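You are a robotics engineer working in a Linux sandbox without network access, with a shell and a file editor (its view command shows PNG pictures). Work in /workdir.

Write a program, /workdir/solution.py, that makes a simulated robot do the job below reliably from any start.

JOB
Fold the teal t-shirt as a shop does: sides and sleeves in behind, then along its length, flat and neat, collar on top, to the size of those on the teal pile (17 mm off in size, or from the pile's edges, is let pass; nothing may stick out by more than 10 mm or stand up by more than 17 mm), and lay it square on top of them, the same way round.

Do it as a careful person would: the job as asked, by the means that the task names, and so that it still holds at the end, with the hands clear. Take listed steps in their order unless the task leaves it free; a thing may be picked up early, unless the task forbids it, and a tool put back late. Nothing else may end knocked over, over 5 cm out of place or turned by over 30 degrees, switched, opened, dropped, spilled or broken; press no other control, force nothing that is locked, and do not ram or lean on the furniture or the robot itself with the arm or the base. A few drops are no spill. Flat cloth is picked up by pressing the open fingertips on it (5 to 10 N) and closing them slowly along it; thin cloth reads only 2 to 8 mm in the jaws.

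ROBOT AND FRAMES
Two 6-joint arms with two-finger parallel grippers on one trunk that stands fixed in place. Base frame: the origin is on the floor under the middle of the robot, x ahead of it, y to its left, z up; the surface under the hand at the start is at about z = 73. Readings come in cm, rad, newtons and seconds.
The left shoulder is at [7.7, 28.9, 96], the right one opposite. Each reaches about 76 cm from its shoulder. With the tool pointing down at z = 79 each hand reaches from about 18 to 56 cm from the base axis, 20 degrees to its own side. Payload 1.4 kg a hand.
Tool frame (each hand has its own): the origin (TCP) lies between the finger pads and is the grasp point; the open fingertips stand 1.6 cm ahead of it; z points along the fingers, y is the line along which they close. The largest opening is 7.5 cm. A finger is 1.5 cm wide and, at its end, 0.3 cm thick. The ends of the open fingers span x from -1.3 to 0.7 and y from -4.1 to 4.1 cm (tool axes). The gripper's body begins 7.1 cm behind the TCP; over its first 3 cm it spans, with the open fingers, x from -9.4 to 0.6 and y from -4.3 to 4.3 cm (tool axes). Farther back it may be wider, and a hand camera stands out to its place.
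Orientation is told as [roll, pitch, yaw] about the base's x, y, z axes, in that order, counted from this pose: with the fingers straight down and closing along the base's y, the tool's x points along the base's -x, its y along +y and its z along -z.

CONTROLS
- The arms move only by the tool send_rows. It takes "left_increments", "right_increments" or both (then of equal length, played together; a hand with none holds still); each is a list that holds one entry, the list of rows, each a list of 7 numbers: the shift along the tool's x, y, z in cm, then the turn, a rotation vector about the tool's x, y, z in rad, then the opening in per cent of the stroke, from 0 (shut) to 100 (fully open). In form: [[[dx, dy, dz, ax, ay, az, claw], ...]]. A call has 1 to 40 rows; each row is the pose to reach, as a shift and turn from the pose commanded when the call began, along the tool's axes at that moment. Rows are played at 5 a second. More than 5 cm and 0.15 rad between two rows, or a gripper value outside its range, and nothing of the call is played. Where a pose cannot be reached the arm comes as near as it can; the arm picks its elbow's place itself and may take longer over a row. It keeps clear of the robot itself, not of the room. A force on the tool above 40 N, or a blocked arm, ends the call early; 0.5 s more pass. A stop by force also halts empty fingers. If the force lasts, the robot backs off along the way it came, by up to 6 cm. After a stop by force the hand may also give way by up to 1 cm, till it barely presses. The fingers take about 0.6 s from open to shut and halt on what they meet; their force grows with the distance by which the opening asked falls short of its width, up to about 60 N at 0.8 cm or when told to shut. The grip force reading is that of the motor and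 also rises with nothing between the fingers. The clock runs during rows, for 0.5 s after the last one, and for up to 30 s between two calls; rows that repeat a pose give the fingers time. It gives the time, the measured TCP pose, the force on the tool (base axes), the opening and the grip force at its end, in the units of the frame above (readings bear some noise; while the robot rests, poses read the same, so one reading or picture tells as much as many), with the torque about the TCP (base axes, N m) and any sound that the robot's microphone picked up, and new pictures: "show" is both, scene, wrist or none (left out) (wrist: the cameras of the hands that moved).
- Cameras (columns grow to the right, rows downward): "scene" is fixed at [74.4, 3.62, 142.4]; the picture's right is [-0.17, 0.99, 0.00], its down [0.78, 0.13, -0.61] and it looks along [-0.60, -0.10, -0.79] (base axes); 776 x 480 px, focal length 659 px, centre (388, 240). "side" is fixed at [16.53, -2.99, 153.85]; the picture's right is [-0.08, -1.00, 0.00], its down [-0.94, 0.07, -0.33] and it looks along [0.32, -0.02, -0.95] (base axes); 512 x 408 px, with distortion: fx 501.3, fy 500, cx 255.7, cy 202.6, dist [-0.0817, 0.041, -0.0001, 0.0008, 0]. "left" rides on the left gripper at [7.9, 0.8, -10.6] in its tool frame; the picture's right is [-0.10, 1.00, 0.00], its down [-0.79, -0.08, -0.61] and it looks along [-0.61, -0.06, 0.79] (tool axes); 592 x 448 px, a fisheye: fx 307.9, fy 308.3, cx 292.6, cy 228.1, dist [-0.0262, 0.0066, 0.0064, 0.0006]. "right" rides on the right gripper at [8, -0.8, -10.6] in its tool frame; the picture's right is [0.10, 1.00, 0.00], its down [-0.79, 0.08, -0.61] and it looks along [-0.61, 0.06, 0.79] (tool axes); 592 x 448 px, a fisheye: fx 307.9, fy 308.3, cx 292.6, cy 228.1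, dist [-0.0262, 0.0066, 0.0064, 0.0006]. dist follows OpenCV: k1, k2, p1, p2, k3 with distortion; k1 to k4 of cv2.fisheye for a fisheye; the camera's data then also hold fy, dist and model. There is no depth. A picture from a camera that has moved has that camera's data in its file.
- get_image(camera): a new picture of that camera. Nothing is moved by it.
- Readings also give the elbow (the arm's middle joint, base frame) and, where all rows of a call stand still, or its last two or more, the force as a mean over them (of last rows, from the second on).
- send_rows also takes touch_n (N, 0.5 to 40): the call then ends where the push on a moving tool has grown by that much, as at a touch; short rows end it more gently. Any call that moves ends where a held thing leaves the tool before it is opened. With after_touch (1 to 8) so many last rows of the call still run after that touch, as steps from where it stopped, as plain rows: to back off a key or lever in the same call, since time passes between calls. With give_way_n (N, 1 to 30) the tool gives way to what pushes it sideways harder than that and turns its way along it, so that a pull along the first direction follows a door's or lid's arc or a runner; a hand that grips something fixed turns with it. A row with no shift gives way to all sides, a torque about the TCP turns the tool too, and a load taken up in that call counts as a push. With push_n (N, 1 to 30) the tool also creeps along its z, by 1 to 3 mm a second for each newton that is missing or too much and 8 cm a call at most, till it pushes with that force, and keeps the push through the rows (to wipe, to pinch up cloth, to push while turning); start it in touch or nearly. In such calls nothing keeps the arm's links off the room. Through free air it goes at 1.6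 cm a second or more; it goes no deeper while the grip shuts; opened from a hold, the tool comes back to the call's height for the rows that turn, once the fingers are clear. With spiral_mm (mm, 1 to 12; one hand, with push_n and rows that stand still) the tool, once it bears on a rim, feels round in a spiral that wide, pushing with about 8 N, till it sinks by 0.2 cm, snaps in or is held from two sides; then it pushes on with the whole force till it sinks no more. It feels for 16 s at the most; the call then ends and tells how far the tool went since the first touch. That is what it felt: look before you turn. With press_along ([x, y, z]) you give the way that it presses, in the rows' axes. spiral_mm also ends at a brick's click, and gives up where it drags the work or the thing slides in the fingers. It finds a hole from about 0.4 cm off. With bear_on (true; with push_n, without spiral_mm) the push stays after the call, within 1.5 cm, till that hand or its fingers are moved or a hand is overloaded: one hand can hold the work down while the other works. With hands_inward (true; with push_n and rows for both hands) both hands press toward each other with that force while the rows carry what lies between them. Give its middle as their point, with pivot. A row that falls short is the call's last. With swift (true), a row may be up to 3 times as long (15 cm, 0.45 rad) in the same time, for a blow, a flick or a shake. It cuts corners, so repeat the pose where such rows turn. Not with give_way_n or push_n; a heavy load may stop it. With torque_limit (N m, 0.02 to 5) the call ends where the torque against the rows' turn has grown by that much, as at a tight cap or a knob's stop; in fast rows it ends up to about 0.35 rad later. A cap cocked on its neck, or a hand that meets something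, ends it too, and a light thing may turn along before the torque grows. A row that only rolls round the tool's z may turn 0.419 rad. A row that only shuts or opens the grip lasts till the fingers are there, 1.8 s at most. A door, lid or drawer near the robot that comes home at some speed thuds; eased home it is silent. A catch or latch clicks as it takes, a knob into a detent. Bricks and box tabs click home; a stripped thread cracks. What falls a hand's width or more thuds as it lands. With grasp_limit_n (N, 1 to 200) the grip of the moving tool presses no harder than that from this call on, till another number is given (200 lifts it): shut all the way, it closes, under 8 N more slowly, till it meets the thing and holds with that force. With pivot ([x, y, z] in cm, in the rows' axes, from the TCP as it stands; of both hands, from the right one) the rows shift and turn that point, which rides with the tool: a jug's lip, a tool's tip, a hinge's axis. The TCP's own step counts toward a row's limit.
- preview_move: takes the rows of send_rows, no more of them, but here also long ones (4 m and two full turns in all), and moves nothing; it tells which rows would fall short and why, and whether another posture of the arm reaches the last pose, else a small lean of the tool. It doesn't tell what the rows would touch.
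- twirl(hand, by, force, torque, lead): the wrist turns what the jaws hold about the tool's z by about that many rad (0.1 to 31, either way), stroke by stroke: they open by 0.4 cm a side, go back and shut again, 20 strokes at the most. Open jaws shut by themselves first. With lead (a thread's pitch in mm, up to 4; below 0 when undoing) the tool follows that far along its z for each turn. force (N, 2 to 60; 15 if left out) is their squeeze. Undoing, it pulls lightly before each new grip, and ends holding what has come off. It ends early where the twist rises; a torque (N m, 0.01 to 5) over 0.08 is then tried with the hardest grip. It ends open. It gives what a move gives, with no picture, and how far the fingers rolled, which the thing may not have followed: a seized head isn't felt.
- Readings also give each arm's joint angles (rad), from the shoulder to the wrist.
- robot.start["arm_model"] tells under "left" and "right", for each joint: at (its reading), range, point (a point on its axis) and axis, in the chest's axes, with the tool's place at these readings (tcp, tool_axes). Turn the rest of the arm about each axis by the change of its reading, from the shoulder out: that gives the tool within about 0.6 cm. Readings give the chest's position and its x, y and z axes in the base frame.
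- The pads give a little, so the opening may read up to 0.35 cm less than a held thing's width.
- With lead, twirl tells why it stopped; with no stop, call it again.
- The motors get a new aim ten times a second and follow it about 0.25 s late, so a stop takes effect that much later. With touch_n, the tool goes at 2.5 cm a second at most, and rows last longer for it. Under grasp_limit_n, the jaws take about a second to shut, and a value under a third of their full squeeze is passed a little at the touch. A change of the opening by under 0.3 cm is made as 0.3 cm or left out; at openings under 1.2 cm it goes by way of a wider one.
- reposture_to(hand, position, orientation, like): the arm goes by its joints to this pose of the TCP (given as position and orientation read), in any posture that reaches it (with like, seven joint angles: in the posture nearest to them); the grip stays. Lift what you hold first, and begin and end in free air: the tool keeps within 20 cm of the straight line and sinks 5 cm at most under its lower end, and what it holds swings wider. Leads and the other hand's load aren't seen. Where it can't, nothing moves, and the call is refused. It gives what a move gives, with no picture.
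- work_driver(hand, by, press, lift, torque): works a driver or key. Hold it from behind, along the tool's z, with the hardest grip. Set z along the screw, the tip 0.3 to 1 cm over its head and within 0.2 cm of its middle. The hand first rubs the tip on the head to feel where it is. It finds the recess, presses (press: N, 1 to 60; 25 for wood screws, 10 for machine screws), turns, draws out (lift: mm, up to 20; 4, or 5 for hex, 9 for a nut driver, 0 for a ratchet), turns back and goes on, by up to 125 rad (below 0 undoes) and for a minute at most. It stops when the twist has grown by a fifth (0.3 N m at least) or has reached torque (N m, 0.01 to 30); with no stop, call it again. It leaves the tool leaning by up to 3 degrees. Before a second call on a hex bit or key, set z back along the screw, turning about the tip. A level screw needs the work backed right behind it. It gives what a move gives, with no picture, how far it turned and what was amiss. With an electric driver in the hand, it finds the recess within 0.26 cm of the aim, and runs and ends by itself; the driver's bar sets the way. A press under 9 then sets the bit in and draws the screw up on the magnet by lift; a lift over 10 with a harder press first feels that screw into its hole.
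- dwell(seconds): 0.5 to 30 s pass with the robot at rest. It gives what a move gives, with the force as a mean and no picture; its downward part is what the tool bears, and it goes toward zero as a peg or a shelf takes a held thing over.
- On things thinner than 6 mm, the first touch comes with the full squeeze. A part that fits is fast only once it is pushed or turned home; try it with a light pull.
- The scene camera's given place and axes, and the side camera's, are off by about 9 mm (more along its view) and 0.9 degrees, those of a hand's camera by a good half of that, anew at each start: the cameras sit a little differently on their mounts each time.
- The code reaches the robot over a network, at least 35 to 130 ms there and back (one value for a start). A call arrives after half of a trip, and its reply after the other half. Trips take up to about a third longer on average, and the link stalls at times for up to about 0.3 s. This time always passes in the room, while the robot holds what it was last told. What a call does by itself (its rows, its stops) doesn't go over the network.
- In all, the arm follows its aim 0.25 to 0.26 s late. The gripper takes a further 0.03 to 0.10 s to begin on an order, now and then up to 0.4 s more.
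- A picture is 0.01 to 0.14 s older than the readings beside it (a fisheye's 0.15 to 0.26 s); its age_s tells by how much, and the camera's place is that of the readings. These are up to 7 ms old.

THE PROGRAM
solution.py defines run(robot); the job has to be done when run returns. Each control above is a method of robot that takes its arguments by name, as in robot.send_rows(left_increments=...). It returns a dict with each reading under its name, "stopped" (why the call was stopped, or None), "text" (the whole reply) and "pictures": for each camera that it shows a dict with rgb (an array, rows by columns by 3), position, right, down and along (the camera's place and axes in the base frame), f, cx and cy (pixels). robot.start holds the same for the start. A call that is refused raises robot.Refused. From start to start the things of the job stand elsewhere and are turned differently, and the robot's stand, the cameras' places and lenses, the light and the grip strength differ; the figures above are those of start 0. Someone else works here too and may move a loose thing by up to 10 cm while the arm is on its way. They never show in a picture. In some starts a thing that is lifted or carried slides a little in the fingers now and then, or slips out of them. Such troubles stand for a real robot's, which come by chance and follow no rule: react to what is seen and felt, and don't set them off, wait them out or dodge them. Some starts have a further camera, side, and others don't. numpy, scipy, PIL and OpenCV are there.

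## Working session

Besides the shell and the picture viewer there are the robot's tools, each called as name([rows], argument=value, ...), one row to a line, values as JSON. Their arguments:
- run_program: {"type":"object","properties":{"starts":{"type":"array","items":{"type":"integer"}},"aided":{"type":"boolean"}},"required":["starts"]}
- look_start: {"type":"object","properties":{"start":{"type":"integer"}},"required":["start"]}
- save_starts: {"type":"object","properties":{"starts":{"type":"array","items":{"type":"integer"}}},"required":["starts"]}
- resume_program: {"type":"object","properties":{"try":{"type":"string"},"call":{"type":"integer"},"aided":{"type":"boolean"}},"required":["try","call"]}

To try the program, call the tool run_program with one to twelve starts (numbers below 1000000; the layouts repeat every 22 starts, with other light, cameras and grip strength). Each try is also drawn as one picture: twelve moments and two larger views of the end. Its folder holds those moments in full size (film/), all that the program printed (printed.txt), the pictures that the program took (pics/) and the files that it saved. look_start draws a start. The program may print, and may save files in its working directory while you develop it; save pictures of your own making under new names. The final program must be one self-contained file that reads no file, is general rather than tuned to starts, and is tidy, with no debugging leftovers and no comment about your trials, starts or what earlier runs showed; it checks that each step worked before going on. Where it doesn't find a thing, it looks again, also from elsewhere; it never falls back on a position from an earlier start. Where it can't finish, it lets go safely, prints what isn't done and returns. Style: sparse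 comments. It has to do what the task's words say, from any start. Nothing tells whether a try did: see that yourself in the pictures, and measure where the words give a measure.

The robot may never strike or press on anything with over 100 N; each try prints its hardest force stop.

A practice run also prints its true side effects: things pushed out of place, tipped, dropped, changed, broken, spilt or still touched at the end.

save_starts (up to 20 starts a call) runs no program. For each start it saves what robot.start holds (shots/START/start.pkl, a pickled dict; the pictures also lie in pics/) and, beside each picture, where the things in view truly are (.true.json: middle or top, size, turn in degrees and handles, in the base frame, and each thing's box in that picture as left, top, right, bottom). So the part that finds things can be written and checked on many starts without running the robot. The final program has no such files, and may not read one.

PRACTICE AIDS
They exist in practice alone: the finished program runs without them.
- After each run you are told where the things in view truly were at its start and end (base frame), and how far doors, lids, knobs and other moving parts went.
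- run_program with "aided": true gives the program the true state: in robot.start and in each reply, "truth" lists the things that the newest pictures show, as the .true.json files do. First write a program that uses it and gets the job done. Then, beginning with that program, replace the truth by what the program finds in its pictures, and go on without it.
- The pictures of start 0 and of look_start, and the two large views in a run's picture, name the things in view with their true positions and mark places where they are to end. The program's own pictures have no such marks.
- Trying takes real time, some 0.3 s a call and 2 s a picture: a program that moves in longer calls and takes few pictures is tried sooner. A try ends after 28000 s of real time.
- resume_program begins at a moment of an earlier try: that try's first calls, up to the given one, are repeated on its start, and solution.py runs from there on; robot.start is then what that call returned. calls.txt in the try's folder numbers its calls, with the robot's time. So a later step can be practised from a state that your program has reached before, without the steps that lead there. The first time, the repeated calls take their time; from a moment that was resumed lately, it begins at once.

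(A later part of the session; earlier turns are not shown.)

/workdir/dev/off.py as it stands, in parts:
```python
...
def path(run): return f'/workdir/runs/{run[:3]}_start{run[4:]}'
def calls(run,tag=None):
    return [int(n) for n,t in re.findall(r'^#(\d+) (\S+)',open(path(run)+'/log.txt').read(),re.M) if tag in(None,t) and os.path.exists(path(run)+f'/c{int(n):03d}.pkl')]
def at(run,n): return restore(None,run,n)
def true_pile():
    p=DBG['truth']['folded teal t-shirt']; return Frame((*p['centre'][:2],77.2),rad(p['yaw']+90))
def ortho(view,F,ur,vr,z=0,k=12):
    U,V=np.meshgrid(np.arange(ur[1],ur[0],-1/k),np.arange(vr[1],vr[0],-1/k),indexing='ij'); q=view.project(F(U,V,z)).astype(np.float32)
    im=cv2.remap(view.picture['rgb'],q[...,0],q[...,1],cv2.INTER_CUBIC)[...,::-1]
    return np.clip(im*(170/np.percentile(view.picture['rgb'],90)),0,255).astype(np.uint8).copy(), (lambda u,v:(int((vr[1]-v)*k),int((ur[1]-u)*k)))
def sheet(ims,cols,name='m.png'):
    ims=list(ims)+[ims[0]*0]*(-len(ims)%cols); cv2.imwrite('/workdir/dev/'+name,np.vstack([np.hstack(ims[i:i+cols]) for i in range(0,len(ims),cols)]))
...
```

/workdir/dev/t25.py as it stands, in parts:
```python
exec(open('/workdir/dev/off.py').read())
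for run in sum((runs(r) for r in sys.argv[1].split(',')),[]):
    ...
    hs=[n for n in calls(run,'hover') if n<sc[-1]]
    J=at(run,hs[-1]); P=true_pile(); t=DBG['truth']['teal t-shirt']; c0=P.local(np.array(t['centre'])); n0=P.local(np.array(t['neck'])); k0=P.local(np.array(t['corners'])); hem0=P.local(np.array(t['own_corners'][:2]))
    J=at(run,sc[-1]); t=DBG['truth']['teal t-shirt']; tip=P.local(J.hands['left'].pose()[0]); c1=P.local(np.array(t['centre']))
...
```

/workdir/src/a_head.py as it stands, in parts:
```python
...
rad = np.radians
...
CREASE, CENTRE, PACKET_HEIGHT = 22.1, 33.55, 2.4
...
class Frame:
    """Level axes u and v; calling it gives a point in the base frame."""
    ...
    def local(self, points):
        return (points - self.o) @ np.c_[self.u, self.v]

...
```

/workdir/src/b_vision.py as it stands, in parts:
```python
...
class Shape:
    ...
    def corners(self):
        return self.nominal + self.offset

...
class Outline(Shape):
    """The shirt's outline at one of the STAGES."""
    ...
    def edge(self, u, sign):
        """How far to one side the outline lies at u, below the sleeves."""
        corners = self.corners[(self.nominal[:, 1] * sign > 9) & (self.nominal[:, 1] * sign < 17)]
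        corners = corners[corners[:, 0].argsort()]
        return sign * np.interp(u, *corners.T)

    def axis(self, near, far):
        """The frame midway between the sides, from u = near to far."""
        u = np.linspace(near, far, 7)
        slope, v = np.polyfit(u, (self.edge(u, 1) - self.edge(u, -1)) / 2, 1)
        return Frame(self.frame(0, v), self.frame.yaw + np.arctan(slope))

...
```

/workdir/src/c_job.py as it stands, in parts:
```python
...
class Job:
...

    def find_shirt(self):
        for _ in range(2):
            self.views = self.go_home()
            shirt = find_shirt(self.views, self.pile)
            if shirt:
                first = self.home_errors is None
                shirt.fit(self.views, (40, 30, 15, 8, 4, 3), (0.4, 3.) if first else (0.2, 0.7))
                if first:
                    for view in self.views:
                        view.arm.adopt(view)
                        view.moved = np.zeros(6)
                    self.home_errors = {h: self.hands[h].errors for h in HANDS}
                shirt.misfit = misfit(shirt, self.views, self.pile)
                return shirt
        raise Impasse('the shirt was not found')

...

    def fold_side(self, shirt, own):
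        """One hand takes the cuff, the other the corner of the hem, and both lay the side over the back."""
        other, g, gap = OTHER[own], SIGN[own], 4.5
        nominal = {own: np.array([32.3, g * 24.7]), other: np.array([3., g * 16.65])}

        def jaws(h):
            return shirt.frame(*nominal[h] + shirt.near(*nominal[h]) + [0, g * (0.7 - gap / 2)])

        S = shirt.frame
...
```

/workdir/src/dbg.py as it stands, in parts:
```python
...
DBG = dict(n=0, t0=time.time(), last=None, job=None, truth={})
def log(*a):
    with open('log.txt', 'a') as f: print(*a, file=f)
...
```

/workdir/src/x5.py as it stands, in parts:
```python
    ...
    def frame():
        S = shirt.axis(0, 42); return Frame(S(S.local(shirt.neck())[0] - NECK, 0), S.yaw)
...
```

```bash
cd /workdir; for s in 235 48; do echo == $s; awk '/^#.* fold_length/{c++} c>=1' runs/030_start$s/log.txt | head -42 | cut -c1-200 | grep -v "du "; done; python3 dev/pp.py 6 300 030_235,030_48,030_129,030_100 fold_length:0/lr,fold_length:1/lr,go_home:-1/lr
```

```text
== 235
#24 fold_length t=77.8 real=734  
    l [57.91  8.18 79.32] err [-0.33  0.31 -0.18] [0.6 0.6 0.2] F [-12.3, 3.7, 0.5] w 4.56 g 0.1
    r [58.92 -9.15 79.56] err [-0.   -0.27  0.06] [-0.7  0.1 -0.6] F [-13.0, -2.9, 0.3] w 4.56 g 0.0
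    T [[20.3, -2.7, 74.6], [18.9, 1.6, 74.9], [50.9, -3.9, 75.3], [54.0, 2.1, 75.8]] [62.2, 0.2, 73.2] top 76.2
  FIT aim strip [18.77 -1.13 73.  ] 2.5 cpu 0.06
      view [-0.03  0.25  0.17] [0.6 0.1 0.9] agree 0.97
      view [-0.11 -0.03  0.06] [ 0.4 -0.   0.8] agree 0.97
      view [ 0.18 -0.17  0.21] [1.5 1.1 0.3] agree 0.77
      view [-0.04 -0.05 -0.02] [-0.8  0.9  0.3] agree 0.89
      dv [ 0.  -0.9 -1.  -1.2 -1.5 -1.8  0.   0.2  0.   0.  -0.  -0.1 -0.   0.   0.4  0.9  1.   1.2]
      neck err [-0.09  0.57] corners [[1.5, -1.6], [0.3, 2.7], [32.0, -4.2], [35.3, 1.7]]
#25 fold_length t=79.0 real=736  
    l [59.15  7.76 76.35] err [-0.27  0.18 -0.15] [0.2 0.5 0.1] F [-14.4, 3.6, 1.1] w 4.56 g 0.0
    r [60.39 -7.55 76.33] err [-0.26  0.08 -0.17] [0.1 0.4 0.4] F [-14.1, -5.1, 0.8] w 4.56 g 0.1
#26 pinch t=81.6 real=768  
    l [58.9   7.97 72.99] err [-0.51  0.4  -0.96] [ 0.9  0.8 -0.1] F [2.3, -2.0, 8.4] w 4.56 g 0.1
    r [60.24 -7.78 73.53] err [-0.41 -0.15 -0.42] [-0.7  0.6 -0.2] F [-0.8, 0.0, 9.8] w 4.56 g 0.1
#27 pinch t=91.6 real=971  
    l [58.67  7.38 72.98] err [-0.75 -0.2  -0.77] [-0.9  1.3 -1.2] F [-7.9, 1.5, 8.9] w 0.28 g 9.4
    r [59.8  -7.04 73.52] err [-0.85  0.59 -0.23] [1.6 1.7 0.5] F [-1.1, 0.3, 9.5] w 0.37 g 9.2
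#28 pinch t=93.1 real=1001  
    l [57.5   5.87 74.13] err [-0.3  -0.06 -0.62] [-0.2  0.8 -0.3] F [11.6, -3.5, -3.1] w 0.28 g 7.9
    r [58.98 -5.9  74.33] err [-0.03  0.11 -0.42] [0.4 0.2 0.3] F [12.4, 2.5, -3.2] w 0.37 g 9.4
#29 fold_length t=97.2 real=1079  
    l [50.82  6.49 89.43] err [-0.2   0.09 -0.03] [ 0.4  0.1 -0. ] F [4.4, -0.3, -1.6] w 0.25 g 6.8
    r [50.83 -6.81 89.1 ] err [-0.16 -0.04 -0.34] [-0.6  0.3  0.1] F [9.0, 2.9, 0.2] w 0.37 g 9.0
    T [[37.4, -0.7, 74.5], [36.0, 3.8, 74.9], [48.1, 0.3, 75.5], [45.7, -3.5, 77.6]] [50.9, -0.5, 90.8] top 93.4
  FIT fold_length strip [35.51  1.15 73.  ] 1.8 cpu 0.04
      view [-0.01  0.04  0.21] [-1.5 -0.  -0.5] agree 0.81
      view [ 0.01 -0.04 -0.13] [-0.8 -0.2  0.5] agree 0.8
      dv [ 0.  -0.7 -0.8 -0.8  0.   0.   0.   0.   0.   0.   0.   0.   0.   0.   0.   0.6  0.5  1. ]
      neck err [27.99  3.02] corners [[1.8, -1.9], [0.6, 2.6], [12.6, -1.2], [10.0, -5.0]]
#30 fold_length t=100.3 real=1123  
    l [32.72  8.39 75.3 ] err [-0.58  0.49 -0.1 ] [0.8 1.2 0.4] F [0.6, 0.4, 2.8] w 0.25 g 6.9
    r [32.9  -5.66 75.22] err [-0.66 -0.39 -0.18] [-1.1  1.1 -0.4] F [0.6, 0.1, 2.3] w 0.37 g 8.1
#31 fold_length t=103.0 real=1155  
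    l [31.97 11.42 79.52] err [ 0.3  -0.02  0.12] [-0.2 -0.9 -0.4] F [-0.5, -0.8, -3.5] w 1.83 g 0.1
    r [32.41 -8.93 79.39] err [ 0.34 -0.05 -0.01] [ 0.  -0.7  0.1] F [-0.5, 2.3, -4.1] w 1.77 g 0.1
#32 go_home t=107.9 real=1164  
    l [34.77 21.92 98.88] err [-0.23 -0.08 -0.12] [-0.2  0.5 -0. ] F [-7.8, 1.6, -4.2] w 0.0 g 44.4
== 48
#29 fold_length t=102.9 real=1005  
    l [59.26  9.47 79.13] err [-0.16  0.36 -0.37] [ 0.7 -0.3  0.1] F [-14.3, 3.3, 0.6] w 4.6 g 0.1
    r [58.89 -9.77 78.92] err [-0.14 -0.3  -0.58] [-0.7  0.2 -0.1] F [-12.9, -2.9, 0.6] w 4.56 g 0.0
    T [[20.2, -3.5, 74.6], [19.8, 1.8, 74.8], [53.3, -3.1, 74.6], [52.8, 3.0, 75.7]] [62.3, -0.1, 73.2] top 75.7
  FIT aim strip [19.12 -0.35 73.  ] 0.6 cpu 0.06
      view [-0.26  0.12  0.08] [ 0.7 -0.2  0.9] agree 0.97
      view [ 0.07 -0.    0.26] [ 0.2  1.  -0. ] agree 0.97
      view [0.25 0.17 0.1 ] [1.2 1.1 0.1] agree 0.9
      view [-0.06 -0.28 -0.51] [-1.6  1.5 -1.4] agree 0.89
      dv [ 0.  -1.  -0.4 -0.2 -0.1  0.2  0.   0.1  0.1  0.  -0.  -0.2 -0.  -0.2  0.3  0.5  0.4  0.3]
      neck err [0.18 0.19] corners [[1.0, -3.2], [0.7, 2.1], [34.1, -3.1], [33.7, 3.0]]
#30 fold_length t=104.0 real=1006  
    l [60.14  8.61 75.95] err [-0.44 -0.05 -0.55] [-0.1  0.5 -0.1] F [-12.5, 4.2, 0.6] w 4.6 g 0.0
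    r [60.3  -8.69 76.15] err [-0.28 -0.24 -0.35] [-0.   0.3  0.2] F [-14.3, -5.6, 0.6] w 4.56 g 0.1
#31 pinch t=106.7 real=1037  
    l [60.1   9.09 73.12] err [-0.48  0.43 -0.83] [0.9 0.7 0.3] F [-7.4, 1.5, 9.3] w 4.58 g 0.2
    r [60.34 -8.5  73.72] err [-0.25 -0.05 -0.23] [-0.5  0.3  0.3] F [2.6, 1.1, 11.0] w 4.55 g 0.1
#32 pinch t=111.8 real=1122  
    l [59.82  8.37 73.11] err [-0.76 -0.29 -0.64] [-1.3  1.5 -0.2] F [-5.1, 0.4, 8.5] w 0.38 g 9.3
    r [59.81 -7.75 73.73] err [-0.78  0.7  -0.02] [2.4 1.4 1.6] F [-2.1, -0.3, 12.0] w 0.67 g 5.3
#33 pinch t=113.8 real=1152  
    l [58.67  6.85 74.1 ] err [-0.3  -0.17 -0.65] [-0.3  0.4 -0.1] F [12.7, -2.1, -2.9] w 0.38 g 8.9
    r [59.12 -6.88 74.42] err [ 0.17 -0.04 -0.33] [ 0.5 -0.3 -0.1] F [13.0, 3.1, -3.5] w 0.44 g 9.2
#34 fold_length t=118.0 real=1216  
    l [50.54  7.47 89.09] err [-0.12  0.01 -0.33] [ 0.2 -0.   0.4] F [7.3, -1.7, -0.1] w 0.38 g 8.4
    r [50.87 -7.6  88.82] err [-0.17 -0.01 -0.61] [-0.3  0.3 -0.1] F [10.4, 2.3, 0.2] w 0.43 g 8.9
    T [[36.4, -3.7, 74.5], [35.7, 1.9, 74.8], [48.0, 0.8, 77.5], [47.2, -3.9, 76.7]] [51.2, -0.4, 90.1] top 92.3
  FIT fold_length strip [34.87 -0.67 73.  ] 1.4 cpu 0.04
      view [-0.22  0.08  0.05] [-0.3  0.7 -1.5] agree 0.86
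      view [ 0.22 -0.08 -0.13] [ 0.3 -0.7  0.6] agree 0.89
      dv [-0.  -0.6 -0.1 -0.2  0.   0.   0.   0.   0.   0.   0.   0.   0.   0.   0.  -0.1  0.2  0.9]
      neck err [27.06  0.82] corners [[1.4, -3.1], [0.9, 2.6], [13.2, 1.1], [12.2, -3.5]]
#35 fold_length t=121.1 real=1253  
    l [32.07  7.04 74.95] err [-0.55  0.18 -0.45] [0.8 0.9 0.2] F [0.8, 0.7, 2.9] w 0.38 g 9.1
    r [32.23 -8.49 74.9 ] err [-0.68 -0.3  -0.5 ] [-0.6  1.4 -0.4] F [0.9, -0.8, 3.0] w 0.44 g 9.5
#36 fold_length t=123.8 real=1276  
    l [31.22 10.22 79.41] err [ 0.22 -0.18  0.01] [-0.2 -1.2 -0.5] F [-1.3, -1.7, -4.6] w 1.78 g 0.1
    r [ 31.42 -11.58  79.22] err [ 0.    0.22 -0.18] [ 0.3 -0.2  0.2] F [-1.2, 2.5, -4.7] w 1.82 g 0.0
#37 go_home t=128.7 real=1284  
    l [34.68 21.94 98.61] err [-0.32 -0.06 -0.39] [-0.2  0.7  0.2] F [-7.8, 1.5, -4.5] w 0.0 g 43.9
```

View /workdir/dev/m.png

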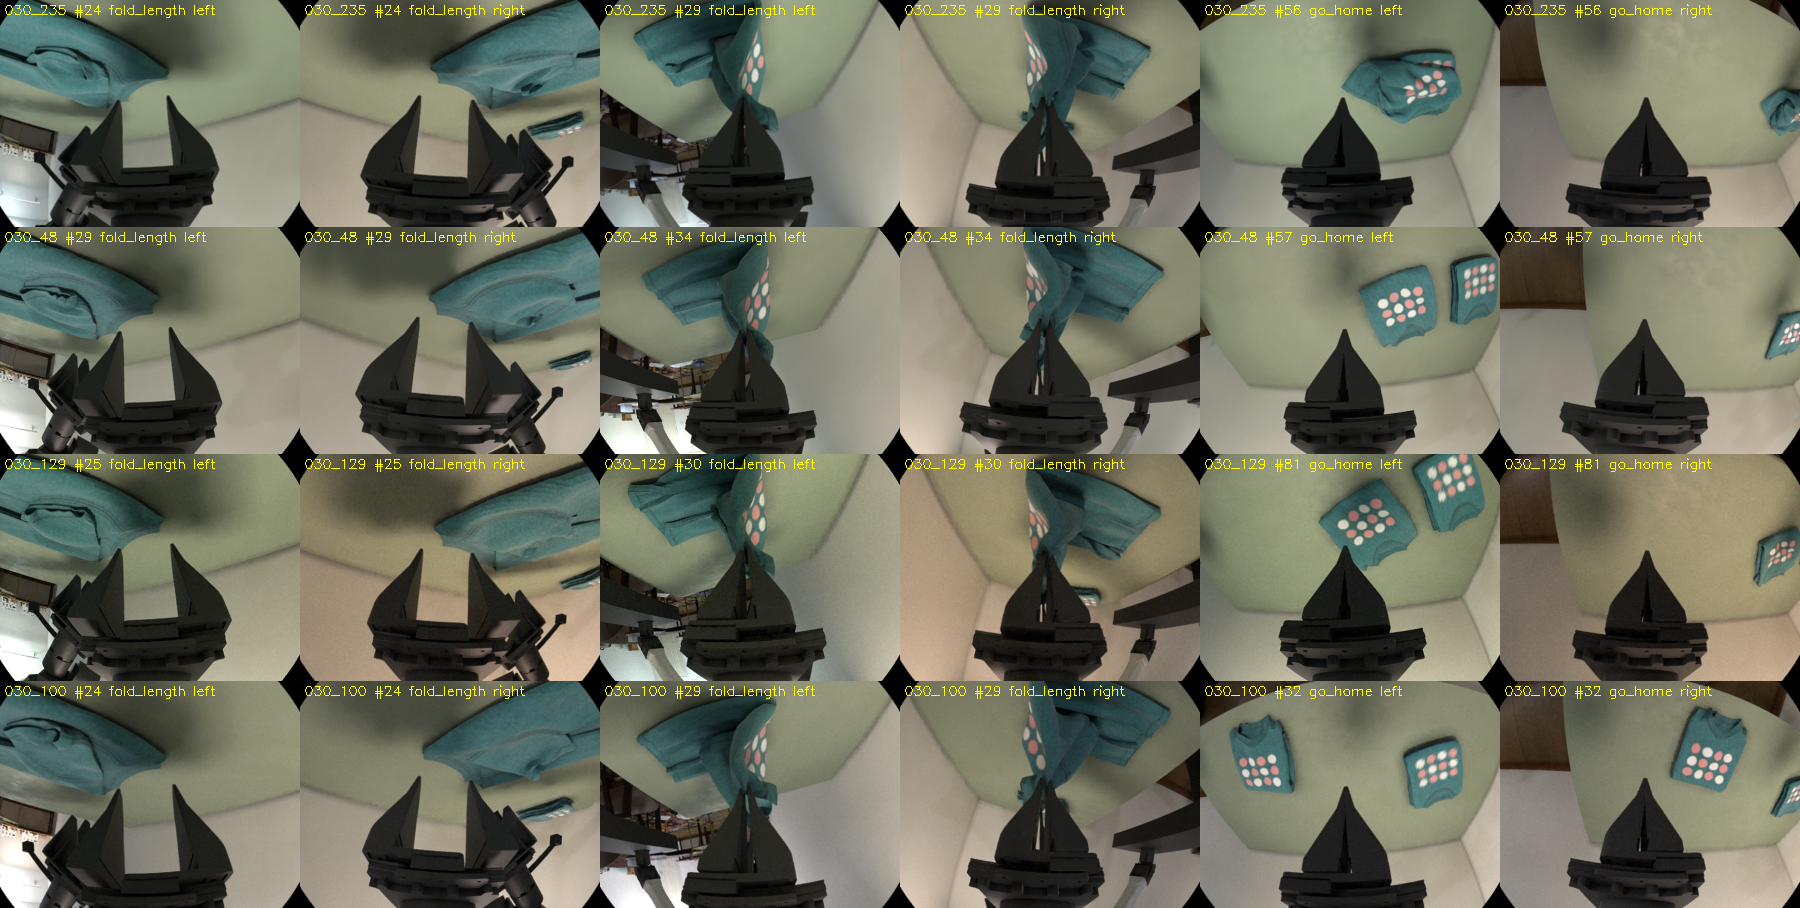

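```bash
cd /workdir; cat > dev/t26.py <<'E'
exec(open('/workdir/dev/off.py').read())
def nums(s): return np.array([float(x) for x in re.findall(r'-?\d+\.?\d*(?:e-?\d+)?',s)])
for run in sum((runs(r) for r in sys.argv[1].split(',')),[]):
    T=open(path(run)+'/log.txt').read(); fl=calls(run,'fold_length')
    if len(fl)<2: continue
    fits=re.findall(r'FIT (\w+) (\w+) (\[.*?\]) (\S+) cpu.*?du (\[.*?\]).*?dv (\[.*?\])',T,re.S)
    def shape(f):
        o=Outline(f[1],Frame(nums(f[2]),rad(float(f[3])))); o.offset=np.c_[nums(f[4]),nums(f[5])]; return o
    i=max(i for i,f in enumerate(fits) if f[0]=='fold_length'); a,l,p=shape(fits[i-1]),shape(fits[i]),shape(fits[i+1])
    S=a.axis(0,42); L=l.axis(0,15)
    blk=T[T.index(f'#{fl[-1]-1} pinch'):].split('\n')[1:3]; g=[S.local(nums(b)[:3]) for b in blk]
    blk=T[T.index(f'#{fl[-1]+1} fold_length'):].split('\n')[1:3]; e=[nums(b)[:3] for b in blk]
    c=p.frame(*p.corners[[1,-1]].T); skew=np.degrees(np.arctan2(*(c[0]-c[1])[1::-1]))+90
    J=at(run,fl[-1]); t=DBG['truth']['teal t-shirt']; hem=np.array(t['own_corners'][:2])
    A=p.axis(CREASE,42)
    print(run,'S %.1f Sl %.1f Su %.1f L %.1f'%tuple(np.degrees([S.yaw,a.axis(0,15).yaw,a.axis(25,42).yaw,L.yaw])),'grip',g[0].round(1),g[1].round(1),'du %.1f'%(g[0][0]-g[1][0]),'hem v %.1f'%S.local(L(0,0))[1],'| crease yaw %.1f'%skew,'axis %.1f'%((np.degrees(A.yaw))%360-180),'shear %.1f'%(skew-((np.degrees(A.yaw))%360-180)),'w',[round(float(p.edge(u,1)+p.edge(u,-1)),1) for u in (23,32,42)])
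E
python3 dev/t26.py 030,026
```

```text
030_0 S -0.3 Sl 0.3 Su -1.0 L -1.4 grip [40.   6.5] [39.8 -6.7] du 0.2 hem v 0.5 | crease yaw -5.0 axis -1.3 shear -3.7 w [19.1, 20.4, 20.2]
030_25 S 0.9 Sl 0.2 Su 0.9 L -1.6 grip [40.3  6.2] [39.6 -6.8] du 0.7 hem v -2.8 | crease yaw -6.2 axis -4.8 shear -1.4 w [19.2, 19.8, 19.4]
030_48 S 1.0 Sl 2.3 Su 0.2 L 0.7 grip [39.7  6.7] [39.9 -7.1] du -0.2 hem v -0.3 | crease yaw 0.3 axis 0.7 shear -0.4 w [19.9, 20.7, 19.5]
030_77 S 1.3 Sl -1.0 Su 2.4 L 1.7 grip [39.8  6.8] [39.5 -6.3] du 0.3 hem v -2.5 | crease yaw -4.9 axis -4.6 shear -0.3 w [20.5, 21.5, 19.9]
030_100 S 0.9 Sl 0.8 Su 1.2 L 1.4 grip [40.4  5.5] [39.4 -5.7] du 1.0 hem v -3.4 | crease yaw -12.4 axis -6.0 shear -6.5 w [18.6, 19.8, 17.4]
030_129 S 0.4 Sl -2.0 Su 0.5 L -3.0 grip [39.5  6.8] [40.  -6.1] du -0.5 hem v 1.9 | crease yaw 8.7 axis 5.7 shear 3.0 w [19.5, 20.3, 19.6]
030_149 S 0.1 Sl 0.5 Su -0.3 L 0.4 grip [39.9  6.8] [39.1 -6.7] du 0.7 hem v -1.8 | crease yaw -7.7 axis -5.4 shear -2.2 w [19.4, 20.4, 19.4]
030_175 S 0.7 Sl 2.1 Su -0.3 L 1.5 grip [40.3  6.3] [39.5 -6.6] du 0.8 hem v -1.1 | crease yaw -0.0 axis 3.6 shear -3.6 w [20.1, 20.7, 19.2]
030_184 S 1.2 Sl 1.8 Su 1.4 L 2.2 grip [39.9  6.5] [39.4 -6.5] du 0.5 hem v -1.9 | crease yaw -1.9 axis -0.3 shear -1.6 w [17.8, 19.0, 19.0]
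030_207 S 2.2 Sl 1.4 Su 2.6 L 0.5 grip [39.5  6.9] [39.8 -6.9] du -0.3 hem v 0.7 | crease yaw 2.9 axis 2.7 shear 0.2 w [19.5, 20.8, 19.8]
030_235 S 1.1 Sl 1.7 Su 0.5 L 0.6 grip [38.9  6. ] [40.1 -5.8] du -1.3 hem v 1.8 | crease yaw 6.8 axis 6.9 shear -0.1 w [18.1, 21.3, 17.6]
030_247 S 0.9 Sl 0.7 Su 1.3 L 0.4 grip [39.7  7. ] [39.7 -6.9] du 0.0 hem v -0.4 | crease yaw 1.1 axis 0.5 shear 0.6 w [19.4, 21.4, 20.1]Traceback (most recent call last):
  File "/workdir/dev/t26.py", line 11, in <module>
    blk=T[T.index(f'#{fl[-1]-1} pinch'):].split('\n')[1:3]; g=[S.local(nums(b)[:3]) for b in blk]
          ~~~~~~~^^^^^^^^^^^^^^^^^^^^^^
ValueError: substring not found
```

```bash
cd /workdir; cat > dev/t27.py <<'E'
exec(open('/workdir/dev/off.py').read())
ims=[]
for run in sum((runs(r) for r in sys.argv[1].split(',')),[]):
    T=open(path(run)+'/log.txt').read(); k=calls(run,'fold_side')[0]; n=min(c for c in calls(run,'go_home') if c>k)
    seg=T[T.index(f'#{k} fold_side'):T.index(f'#{n} go_home')]; r=re.findall(r'^    r \[.*?\] err \[(.*?)\].*?F \[(.*?)\] w (\S+)',seg,re.M)
    print(run,'z',[round(float(x[0].split()[2]),1) for x in r],'y',[round(float(x[0].split()[1]),1) for x in r],'Fz',[float(x[1].split(',')[2]) for x in r],r[-2][2])
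    J=at(run,n); F=Frame((27,0,73),0.)
    im,f=ortho(J.views[0],F,(-3,17),(-2,14),0.5,14); cv2.putText(im,run,(4,14),0,0.5,(0,255,255),1); ims.append(im)
sheet(ims,8)
E
python3 dev/t27.py 030,026
```

```text
030_0 z [0.1, 0.4, 0.4, -0.1, -0.2, -0.1] y [0.1, 0.1, -0.9, -0.1, -0.2, -0.1] Fz [-0.6, 13.3, 14.0, -2.0, 3.1, -4.6] 0.34
030_25 z [0.8, -0.1, -0.0, -0.6, -0.3, -0.0] y [1.0, -0.3, -1.1, -0.2, -0.4, -0.1] Fz [2.5, 11.6, 11.2, -2.5, 3.9, -4.9] 0.37
030_48 z [0.1, 0.4, 0.7, 0.5, -0.1, -0.2, -0.2] y [0.1, -0.0, -1.2, -1.0, 0.3, -0.1, 0.0] Fz [-0.2, 13.3, 2.5, 11.7, -0.7, 4.3, -6.1] 0.34
030_77 z [0.4, 0.3, 0.3, -0.4, -0.4, -0.1] y [0.2, -0.0, -1.3, -0.2, -0.5, 0.0] Fz [-0.4, 13.2, 15.0, -1.5, 5.6, -5.4] 0.38
030_100 z [0.2, -0.2, -0.0, -0.5, -0.1, -0.1] y [0.3, -0.5, -1.5, -0.3, -0.2, -0.1] Fz [-0.1, 11.3, 12.5, -1.9, 4.1, -5.3] 0.34
030_129 z [0.3, 0.8, 1.1, 0.8, 0.2, 0.4, -0.1] y [0.2, -0.4, 0.2, 0.2, 0.7, 0.2, -0.0] Fz [1.3, 14.0, 2.9, 12.7, -0.9, 7.4, -4.5] 0.43
030_149 z [0.8, 0.2, 0.3, -0.5, -0.5, -0.1] y [0.8, -0.3, -0.9, -0.1, -0.4, -0.1] Fz [2.5, 10.3, 14.2, -2.4, 3.9, -4.8] 0.36
030_175 z [0.4, 0.4, 0.4, -0.1, 0.0, -0.1] y [0.3, 0.1, -1.0, -0.1, -0.0, -0.1] Fz [1.8, 12.9, 13.7, -1.2, 4.4, -5.2] 0.29
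030_184 z [0.3, 0.2, 0.2, -0.4, -0.2, -0.0] y [0.2, -0.7, -0.1, -0.0, -0.4, -0.0] Fz [0.8, 13.4, 11.1, -2.4, 3.4, -5.0] 0.38
030_207 z [-0.0, 0.3, 0.3, -0.2, -0.2, -0.1] y [0.3, -0.1, -0.9, -0.1, -0.2, -0.0] Fz [0.7, 13.4, 13.6, -1.8, 4.2, -4.5] 0.33
030_235 z [0.2, 0.5, 0.5, -0.1, -0.1, -0.1] y [0.2, 0.2, -0.9, 0.0, -0.3, -0.1] Fz [1.3, 13.1, 13.8, -1.1, 4.8, -5.0] 0.34
030_247 z [0.1, 0.4, 0.7, 0.5, -0.2, -0.4, -0.2] y [-0.0, -0.1, -1.1, -1.1, 0.2, -0.3, -0.1] Fz [0.8, 14.5, 2.6, 11.3, -1.5, 2.6, -4.7] 0.35
026_0 z [0.0, 0.5, 0.7, 0.6, -0.1, -0.2, -0.2] y [0.1, 0.1, -1.1, -0.8, 0.1, -0.2, -0.2] Fz [-0.6, 12.5, 3.5, 12.3, -1.9, 4.1, -5.0] 0.34
026_25 z [0.9, -0.0, 0.0, -0.5, -0.1, -0.1] y [1.0, -0.1, -0.4, -0.3, -0.3, -0.1] Fz [2.4, 10.9, 11.5, -2.4, 3.9, -5.2] 0.33
026_48 z [0.4, 0.4, 0.4, -0.1, -0.2, 0.1] y [0.2, -0.1, -1.2, 0.2, -0.2, 0.0] Fz [0.3, 14.0, 14.6, -1.6, 4.5, -4.6] 0.31
026_77 z [0.4, 0.2, 0.3, -0.4, -0.2, -0.2] y [0.2, -0.1, -1.1, -0.3, -0.3, -0.1] Fz [-0.3, 13.5, 13.8, -1.0, 3.9, -4.4] 0.35
026_100 z [0.2, -0.2, -0.1, -0.6, -0.2, -0.1] y [0.3, -0.5, -1.3, -0.2, -0.2, -0.1] Fz [-0.1, 11.3, 12.6, -2.5, 3.3, -4.7] 0.34
026_129 z [0.1, 0.9, 0.9, 0.3, 0.6, 0.0] y [0.2, -0.4, 0.3, 0.6, 0.1, -0.1] Fz [1.1, 13.5, 13.5, -1.3, 5.4, -4.4] 0.38
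026_149 z [0.7, 0.1, 0.3, -0.4, -0.4, -0.1] y [0.8, -0.3, -0.9, -0.2, -0.3, -0.0] Fz [2.4, 10.4, 14.1, -2.5, 4.0, -5.1] 0.36
026_175 z [0.1, 0.5, 0.5, -0.1, -0.1, 0.0] y [0.2, -0.1, -0.7, -0.0, -0.1, -0.0] Fz [1.7, 12.4, 12.9, -1.6, 4.6, -5.6] 0.34
026_184 z [0.4, 0.1, 0.2, -0.3, -0.1, 0.1] y [0.3, -0.7, -1.1, -0.2, -0.3, 0.1] Fz [0.9, 13.6, 12.6, -1.8, 3.7, -5.0] 0.35
026_207 z [0.4, 0.3, 0.3, -0.2, -0.2, -0.2] y [0.4, 0.1, -0.6, -0.0, -0.3, -0.1] Fz [1.0, 13.0, 13.4, -1.9, 4.2, -4.8] 0.33
026_235 z [0.3, 0.4, 0.5, -0.1, 0.1, -0.1] y [0.4, -0.2, -0.7, -0.1, -0.0, -0.2] Fz [1.5, 13.9, 14.3, -0.8, 5.2, -5.0] 0.34
026_247 z [0.2, 0.4, 0.6, 0.5, -0.3, -0.5, -0.2] y [0.1, -0.2, -0.9, -0.8, 0.3, -0.3, -0.0] Fz [0.9, 13.7, 2.7, 10.8, 0.0, 3.4, -5.0] 0.35
```

View /workdir/dev/m.png

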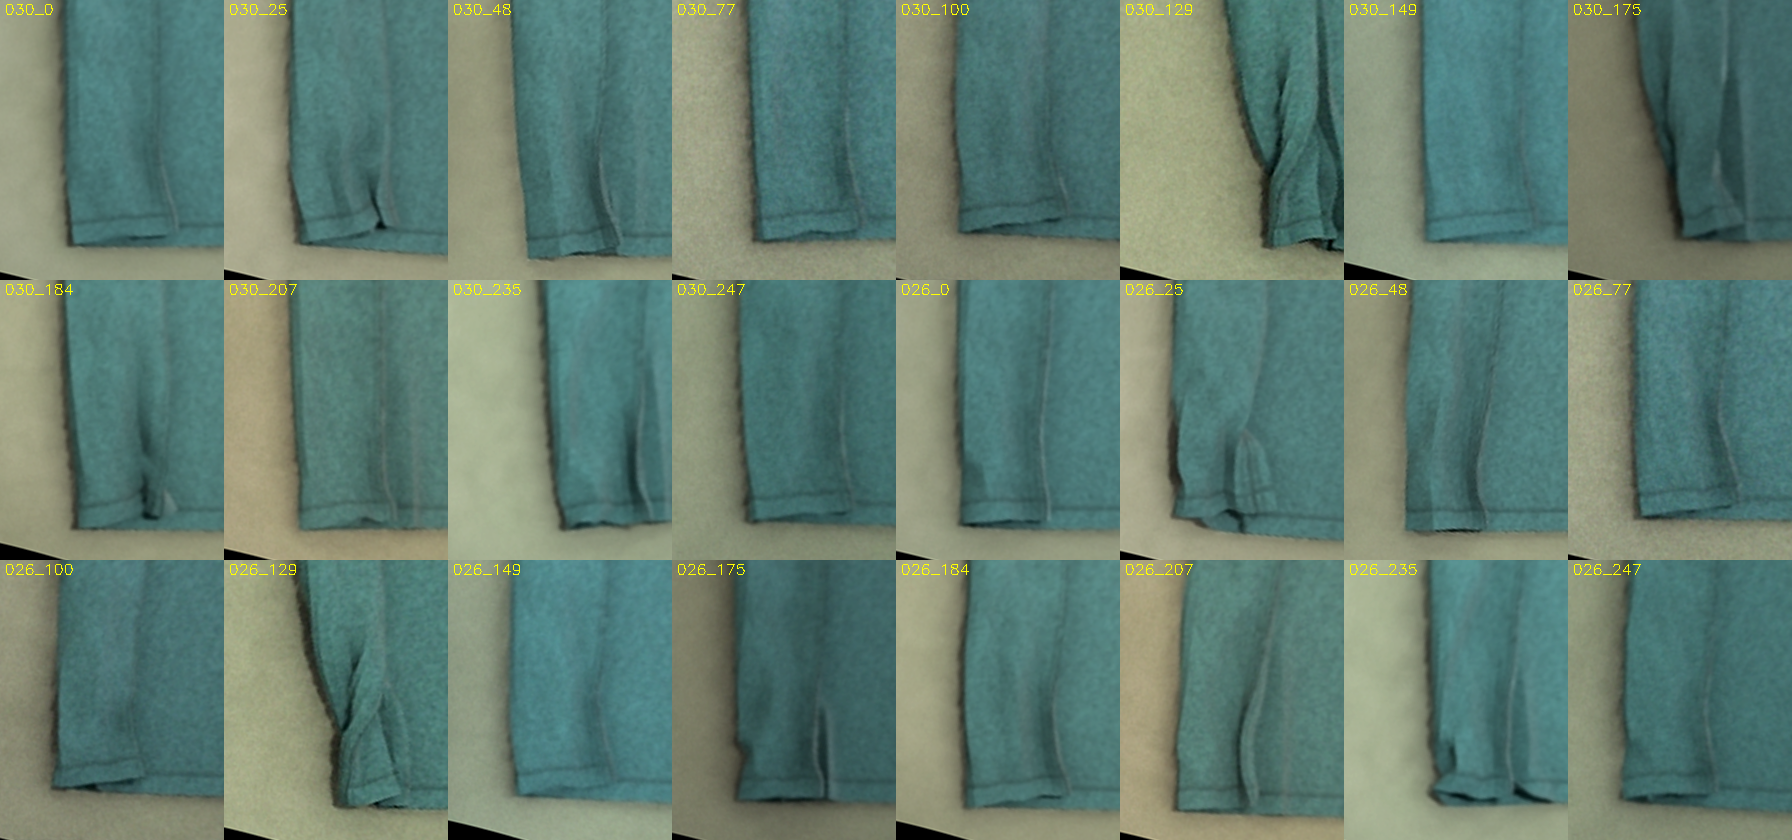

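```bash
cd /workdir; cat > dev/t28.py <<'E'
exec(open('/workdir/dev/off.py').read())
def nums(s): return np.array([float(x) for x in re.findall(r'-?\d+\.?\d*(?:e-?\d+)?',s)])
for run in sum((runs(r) for r in sys.argv[1].split(',')),[]):
    T=open(path(run)+'/log.txt').read()
    fits=re.findall(r'FIT (\w+) (half|strip|flat|packet) (\[.*?\]) (\S+) cpu.*?du (\[.*?\]).*?dv (\[.*?\])',T,re.S)
    def shape(f):
        o=Outline(f[1],Frame(nums(f[2]),rad(float(f[3])))); o.offset=np.c_[nums(f[4]),nums(f[5])]; return o
    try: h=[shape(f) for f in fits if f[:2]==('aim','half')][-1]; s=[shape(f) for f in fits if f[:2]==('aim','strip')][-1]; s0=[shape(f) for f in fits if f[:2]==('find_shirt','strip')][0]
    except IndexError: continue
    us=(1,10,22,32,42); w1=np.array([h.edge(u,1) for u in us]); w=np.array([s.edge(u,1)+s.edge(u,-1) for u in us]); w0=np.array([s0.edge(u,1)+s0.edge(u,-1) for u in us])
    print(run,re.findall(r"'end_hem': ([-\d.]+)",T)[:1],'w1',w1.round(1),'w2',(w0-w1).round(1),'w',w0.round(1),w.round(1))
E
python3 dev/t28.py 030,026
```

```text
030_0 ['-0.2'] w1 [8.8 8.9 9.  9.  9.5] w2 [9.1 9.2 9.  9.2 9.1] w [17.8 18.2 17.9 18.3 18.6] [18.3 18.3 17.9 18.2 18.6]
030_25 ['-1.2'] w1 [7.3 8.3 8.8 9.1 9.7] w2 [8.  8.6 8.9 8.9 8.7] w [15.3 16.9 17.7 18.  18.4] [16.3 17.2 17.6 18.  18.3]
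030_48 ['-0.2'] w1 [8.1 8.9 9.2 9.4 9.7] w2 [9.5 9.1 9.1 9.3 9.6] w [17.6 18.  18.2 18.6 19.4] [17.6 18.1 18.2 18.5 19.3]
030_77 ['-1.2'] w1 [8.3 8.5 8.7 8.8 9.2] w2 [7.3 8.  9.3 9.4 9.6] w [15.6 16.5 17.9 18.3 18.9] [17.2 18.2 18.5 18.4 18.4]
030_100 ['-0.2'] w1 [8.3 8.9 8.8 8.6 8.6] w2 [8.8 8.8 8.5 8.  7.5] w [17.1 17.8 17.3 16.7 16.2] [17.8 17.7 17.3 16.8 16.1]
030_129 ['-1.2'] w1 [5.  5.8 7.4 8.4 8.7] w2 [ 8.7  9.4  9.7  9.8 10.3] w [13.8 15.2 17.  18.2 19. ] [15.8 15.9 17.  18.  18.7]
030_149 ['-0.2'] w1 [8.4 8.7 8.7 9.  9.4] w2 [8.2 8.6 9.1 9.2 9.7] w [16.5 17.4 17.7 18.2 19.1] [16.4 17.3 17.6 18.  19. ]
030_175 ['-1.2'] w1 [7.7 8.4 8.8 8.8 8.8] w2 [8.6 8.9 9.1 9.2 9.5] w [16.3 17.3 17.8 18.  18.3] [17.1 17.4 17.7 17.8 18.1]
030_184 ['-0.2'] w1 [7.2 8.1 8.6 8.8 9.7] w2 [8.6 8.6 8.5 8.4 8.5] w [15.8 16.8 17.1 17.2 18.2] [16.2 16.9 17.1 17.2 18. ]
030_207 ['-1.2'] w1 [7.8 8.7 9.1 9.5 9.9] w2 [9.  9.4 9.6 9.4 9.4] w [16.9 18.1 18.7 18.9 19.4] [17.3 18.2 18.2 18.7 19.3]
030_235 ['-0.2'] w1 [7.6 8.  7.9 7.8 7.6] w2 [8.7 8.7 8.9 9.2 9.6] w [16.3 16.8 16.8 17.1 17.2] [16.8 16.9 16.8 17.  17.1]
030_247 ['-1.2'] w1 [8.3 8.8 9.  9.1 9.6] w2 [7.4 8.1 9.3 9.5 9.5] w [15.7 16.9 18.2 18.6 19.2] [16.3 17.3 18.1 18.5 19.2]
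026_0 ['1.2'] w1 [9.  9.2 8.7 9.1 9.5] w2 [8.2 9.2 9.6 9.  8.9] w [17.2 18.4 18.3 18.2 18.4] [18.8 19.1 18.3 18.1 18.4]
026_25 ['1.2'] w1 [8.3 9.1 9.1 9.4 9.7] w2 [7.9 8.6 9.  8.8 8.7] w [16.2 17.7 18.1 18.2 18.4] [18.3 18.1 18.  18.1 18.3]
026_48 ['1.2'] w1 [9.1 9.  8.5 8.5 8.8] w2 [9.2 9.2 9.1 9.6 9.7] w [18.3 18.2 17.6 18.1 18.5] [18.3 18.3 17.7 17.9 18.3]
026_77 ['1.2'] w1 [9.1 9.2 8.9 9.  9.2] w2 [8.  9.1 9.6 9.7 9.2] w [17.1 18.3 18.5 18.6 18.4] [19.8 19.3 18.5 18.5 18.3]
026_100 ['1.2'] w1 [9.5 9.5 9.2 9.4 9.4] w2 [9.7 9.7 9.3 9.  8.8] w [19.3 19.2 18.5 18.4 18.1] [19.5 19.1 18.5 18.4 18.1]
026_129 ['1.2'] w1 [6.7 7.6 9.2 9.1 9.3] w2 [10.1 10.1  9.4  9.6 10.1] w [16.9 17.7 18.6 18.8 19.4] [18.7 17.7 18.4 18.6 19.4]
026_149 ['1.2'] w1 [9.1 9.2 9.3 9.5 9.7] w2 [8.8 8.9 9.3 9.1 8.9] w [17.9 18.2 18.6 18.6 18.6] [18.1 18.3 18.5 18.6 18.5]
026_175 ['1.2'] w1 [8.7 8.7 8.7 8.6 8.7] w2 [10.2  9.4  9.2  9.2  9.5] w [18.9 18.1 18.  17.9 18.2] [19.8 18.1 17.9 17.8 18. ]
026_184 ['1.2'] w1 [8.7 8.7 8.4 8.8 8.9] w2 [8.6 8.9 9.1 9.2 8.9] w [17.2 17.7 17.5 18.  17.8] [17.6 17.6 17.5 17.8 17.8]
026_207 ['1.2'] w1 [8.9 8.8 8.1 8.1 8.3] w2 [10.  10.3  9.9  9.9  9.6] w [18.9 19.1 18.  18.  17.9] [19.5 19.1 17.9 17.8 18. ]
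026_235 ['1.2'] w1 [7.9 8.1 8.3 8.4 8.6] w2 [9.2 9.4 9.4 9.4 9.5] w [17.1 17.6 17.7 17.9 18.1] [18.1 17.6 17.7 17.9 18.2]
026_247 ['1.2'] w1 [ 9.1  9.4  9.2  9.6 10.2] w2 [9.3 9.1 9.5 9.  8.7] w [18.3 18.5 18.7 18.6 19. ] [18.  18.5 18.5 18.6 19. ]
```

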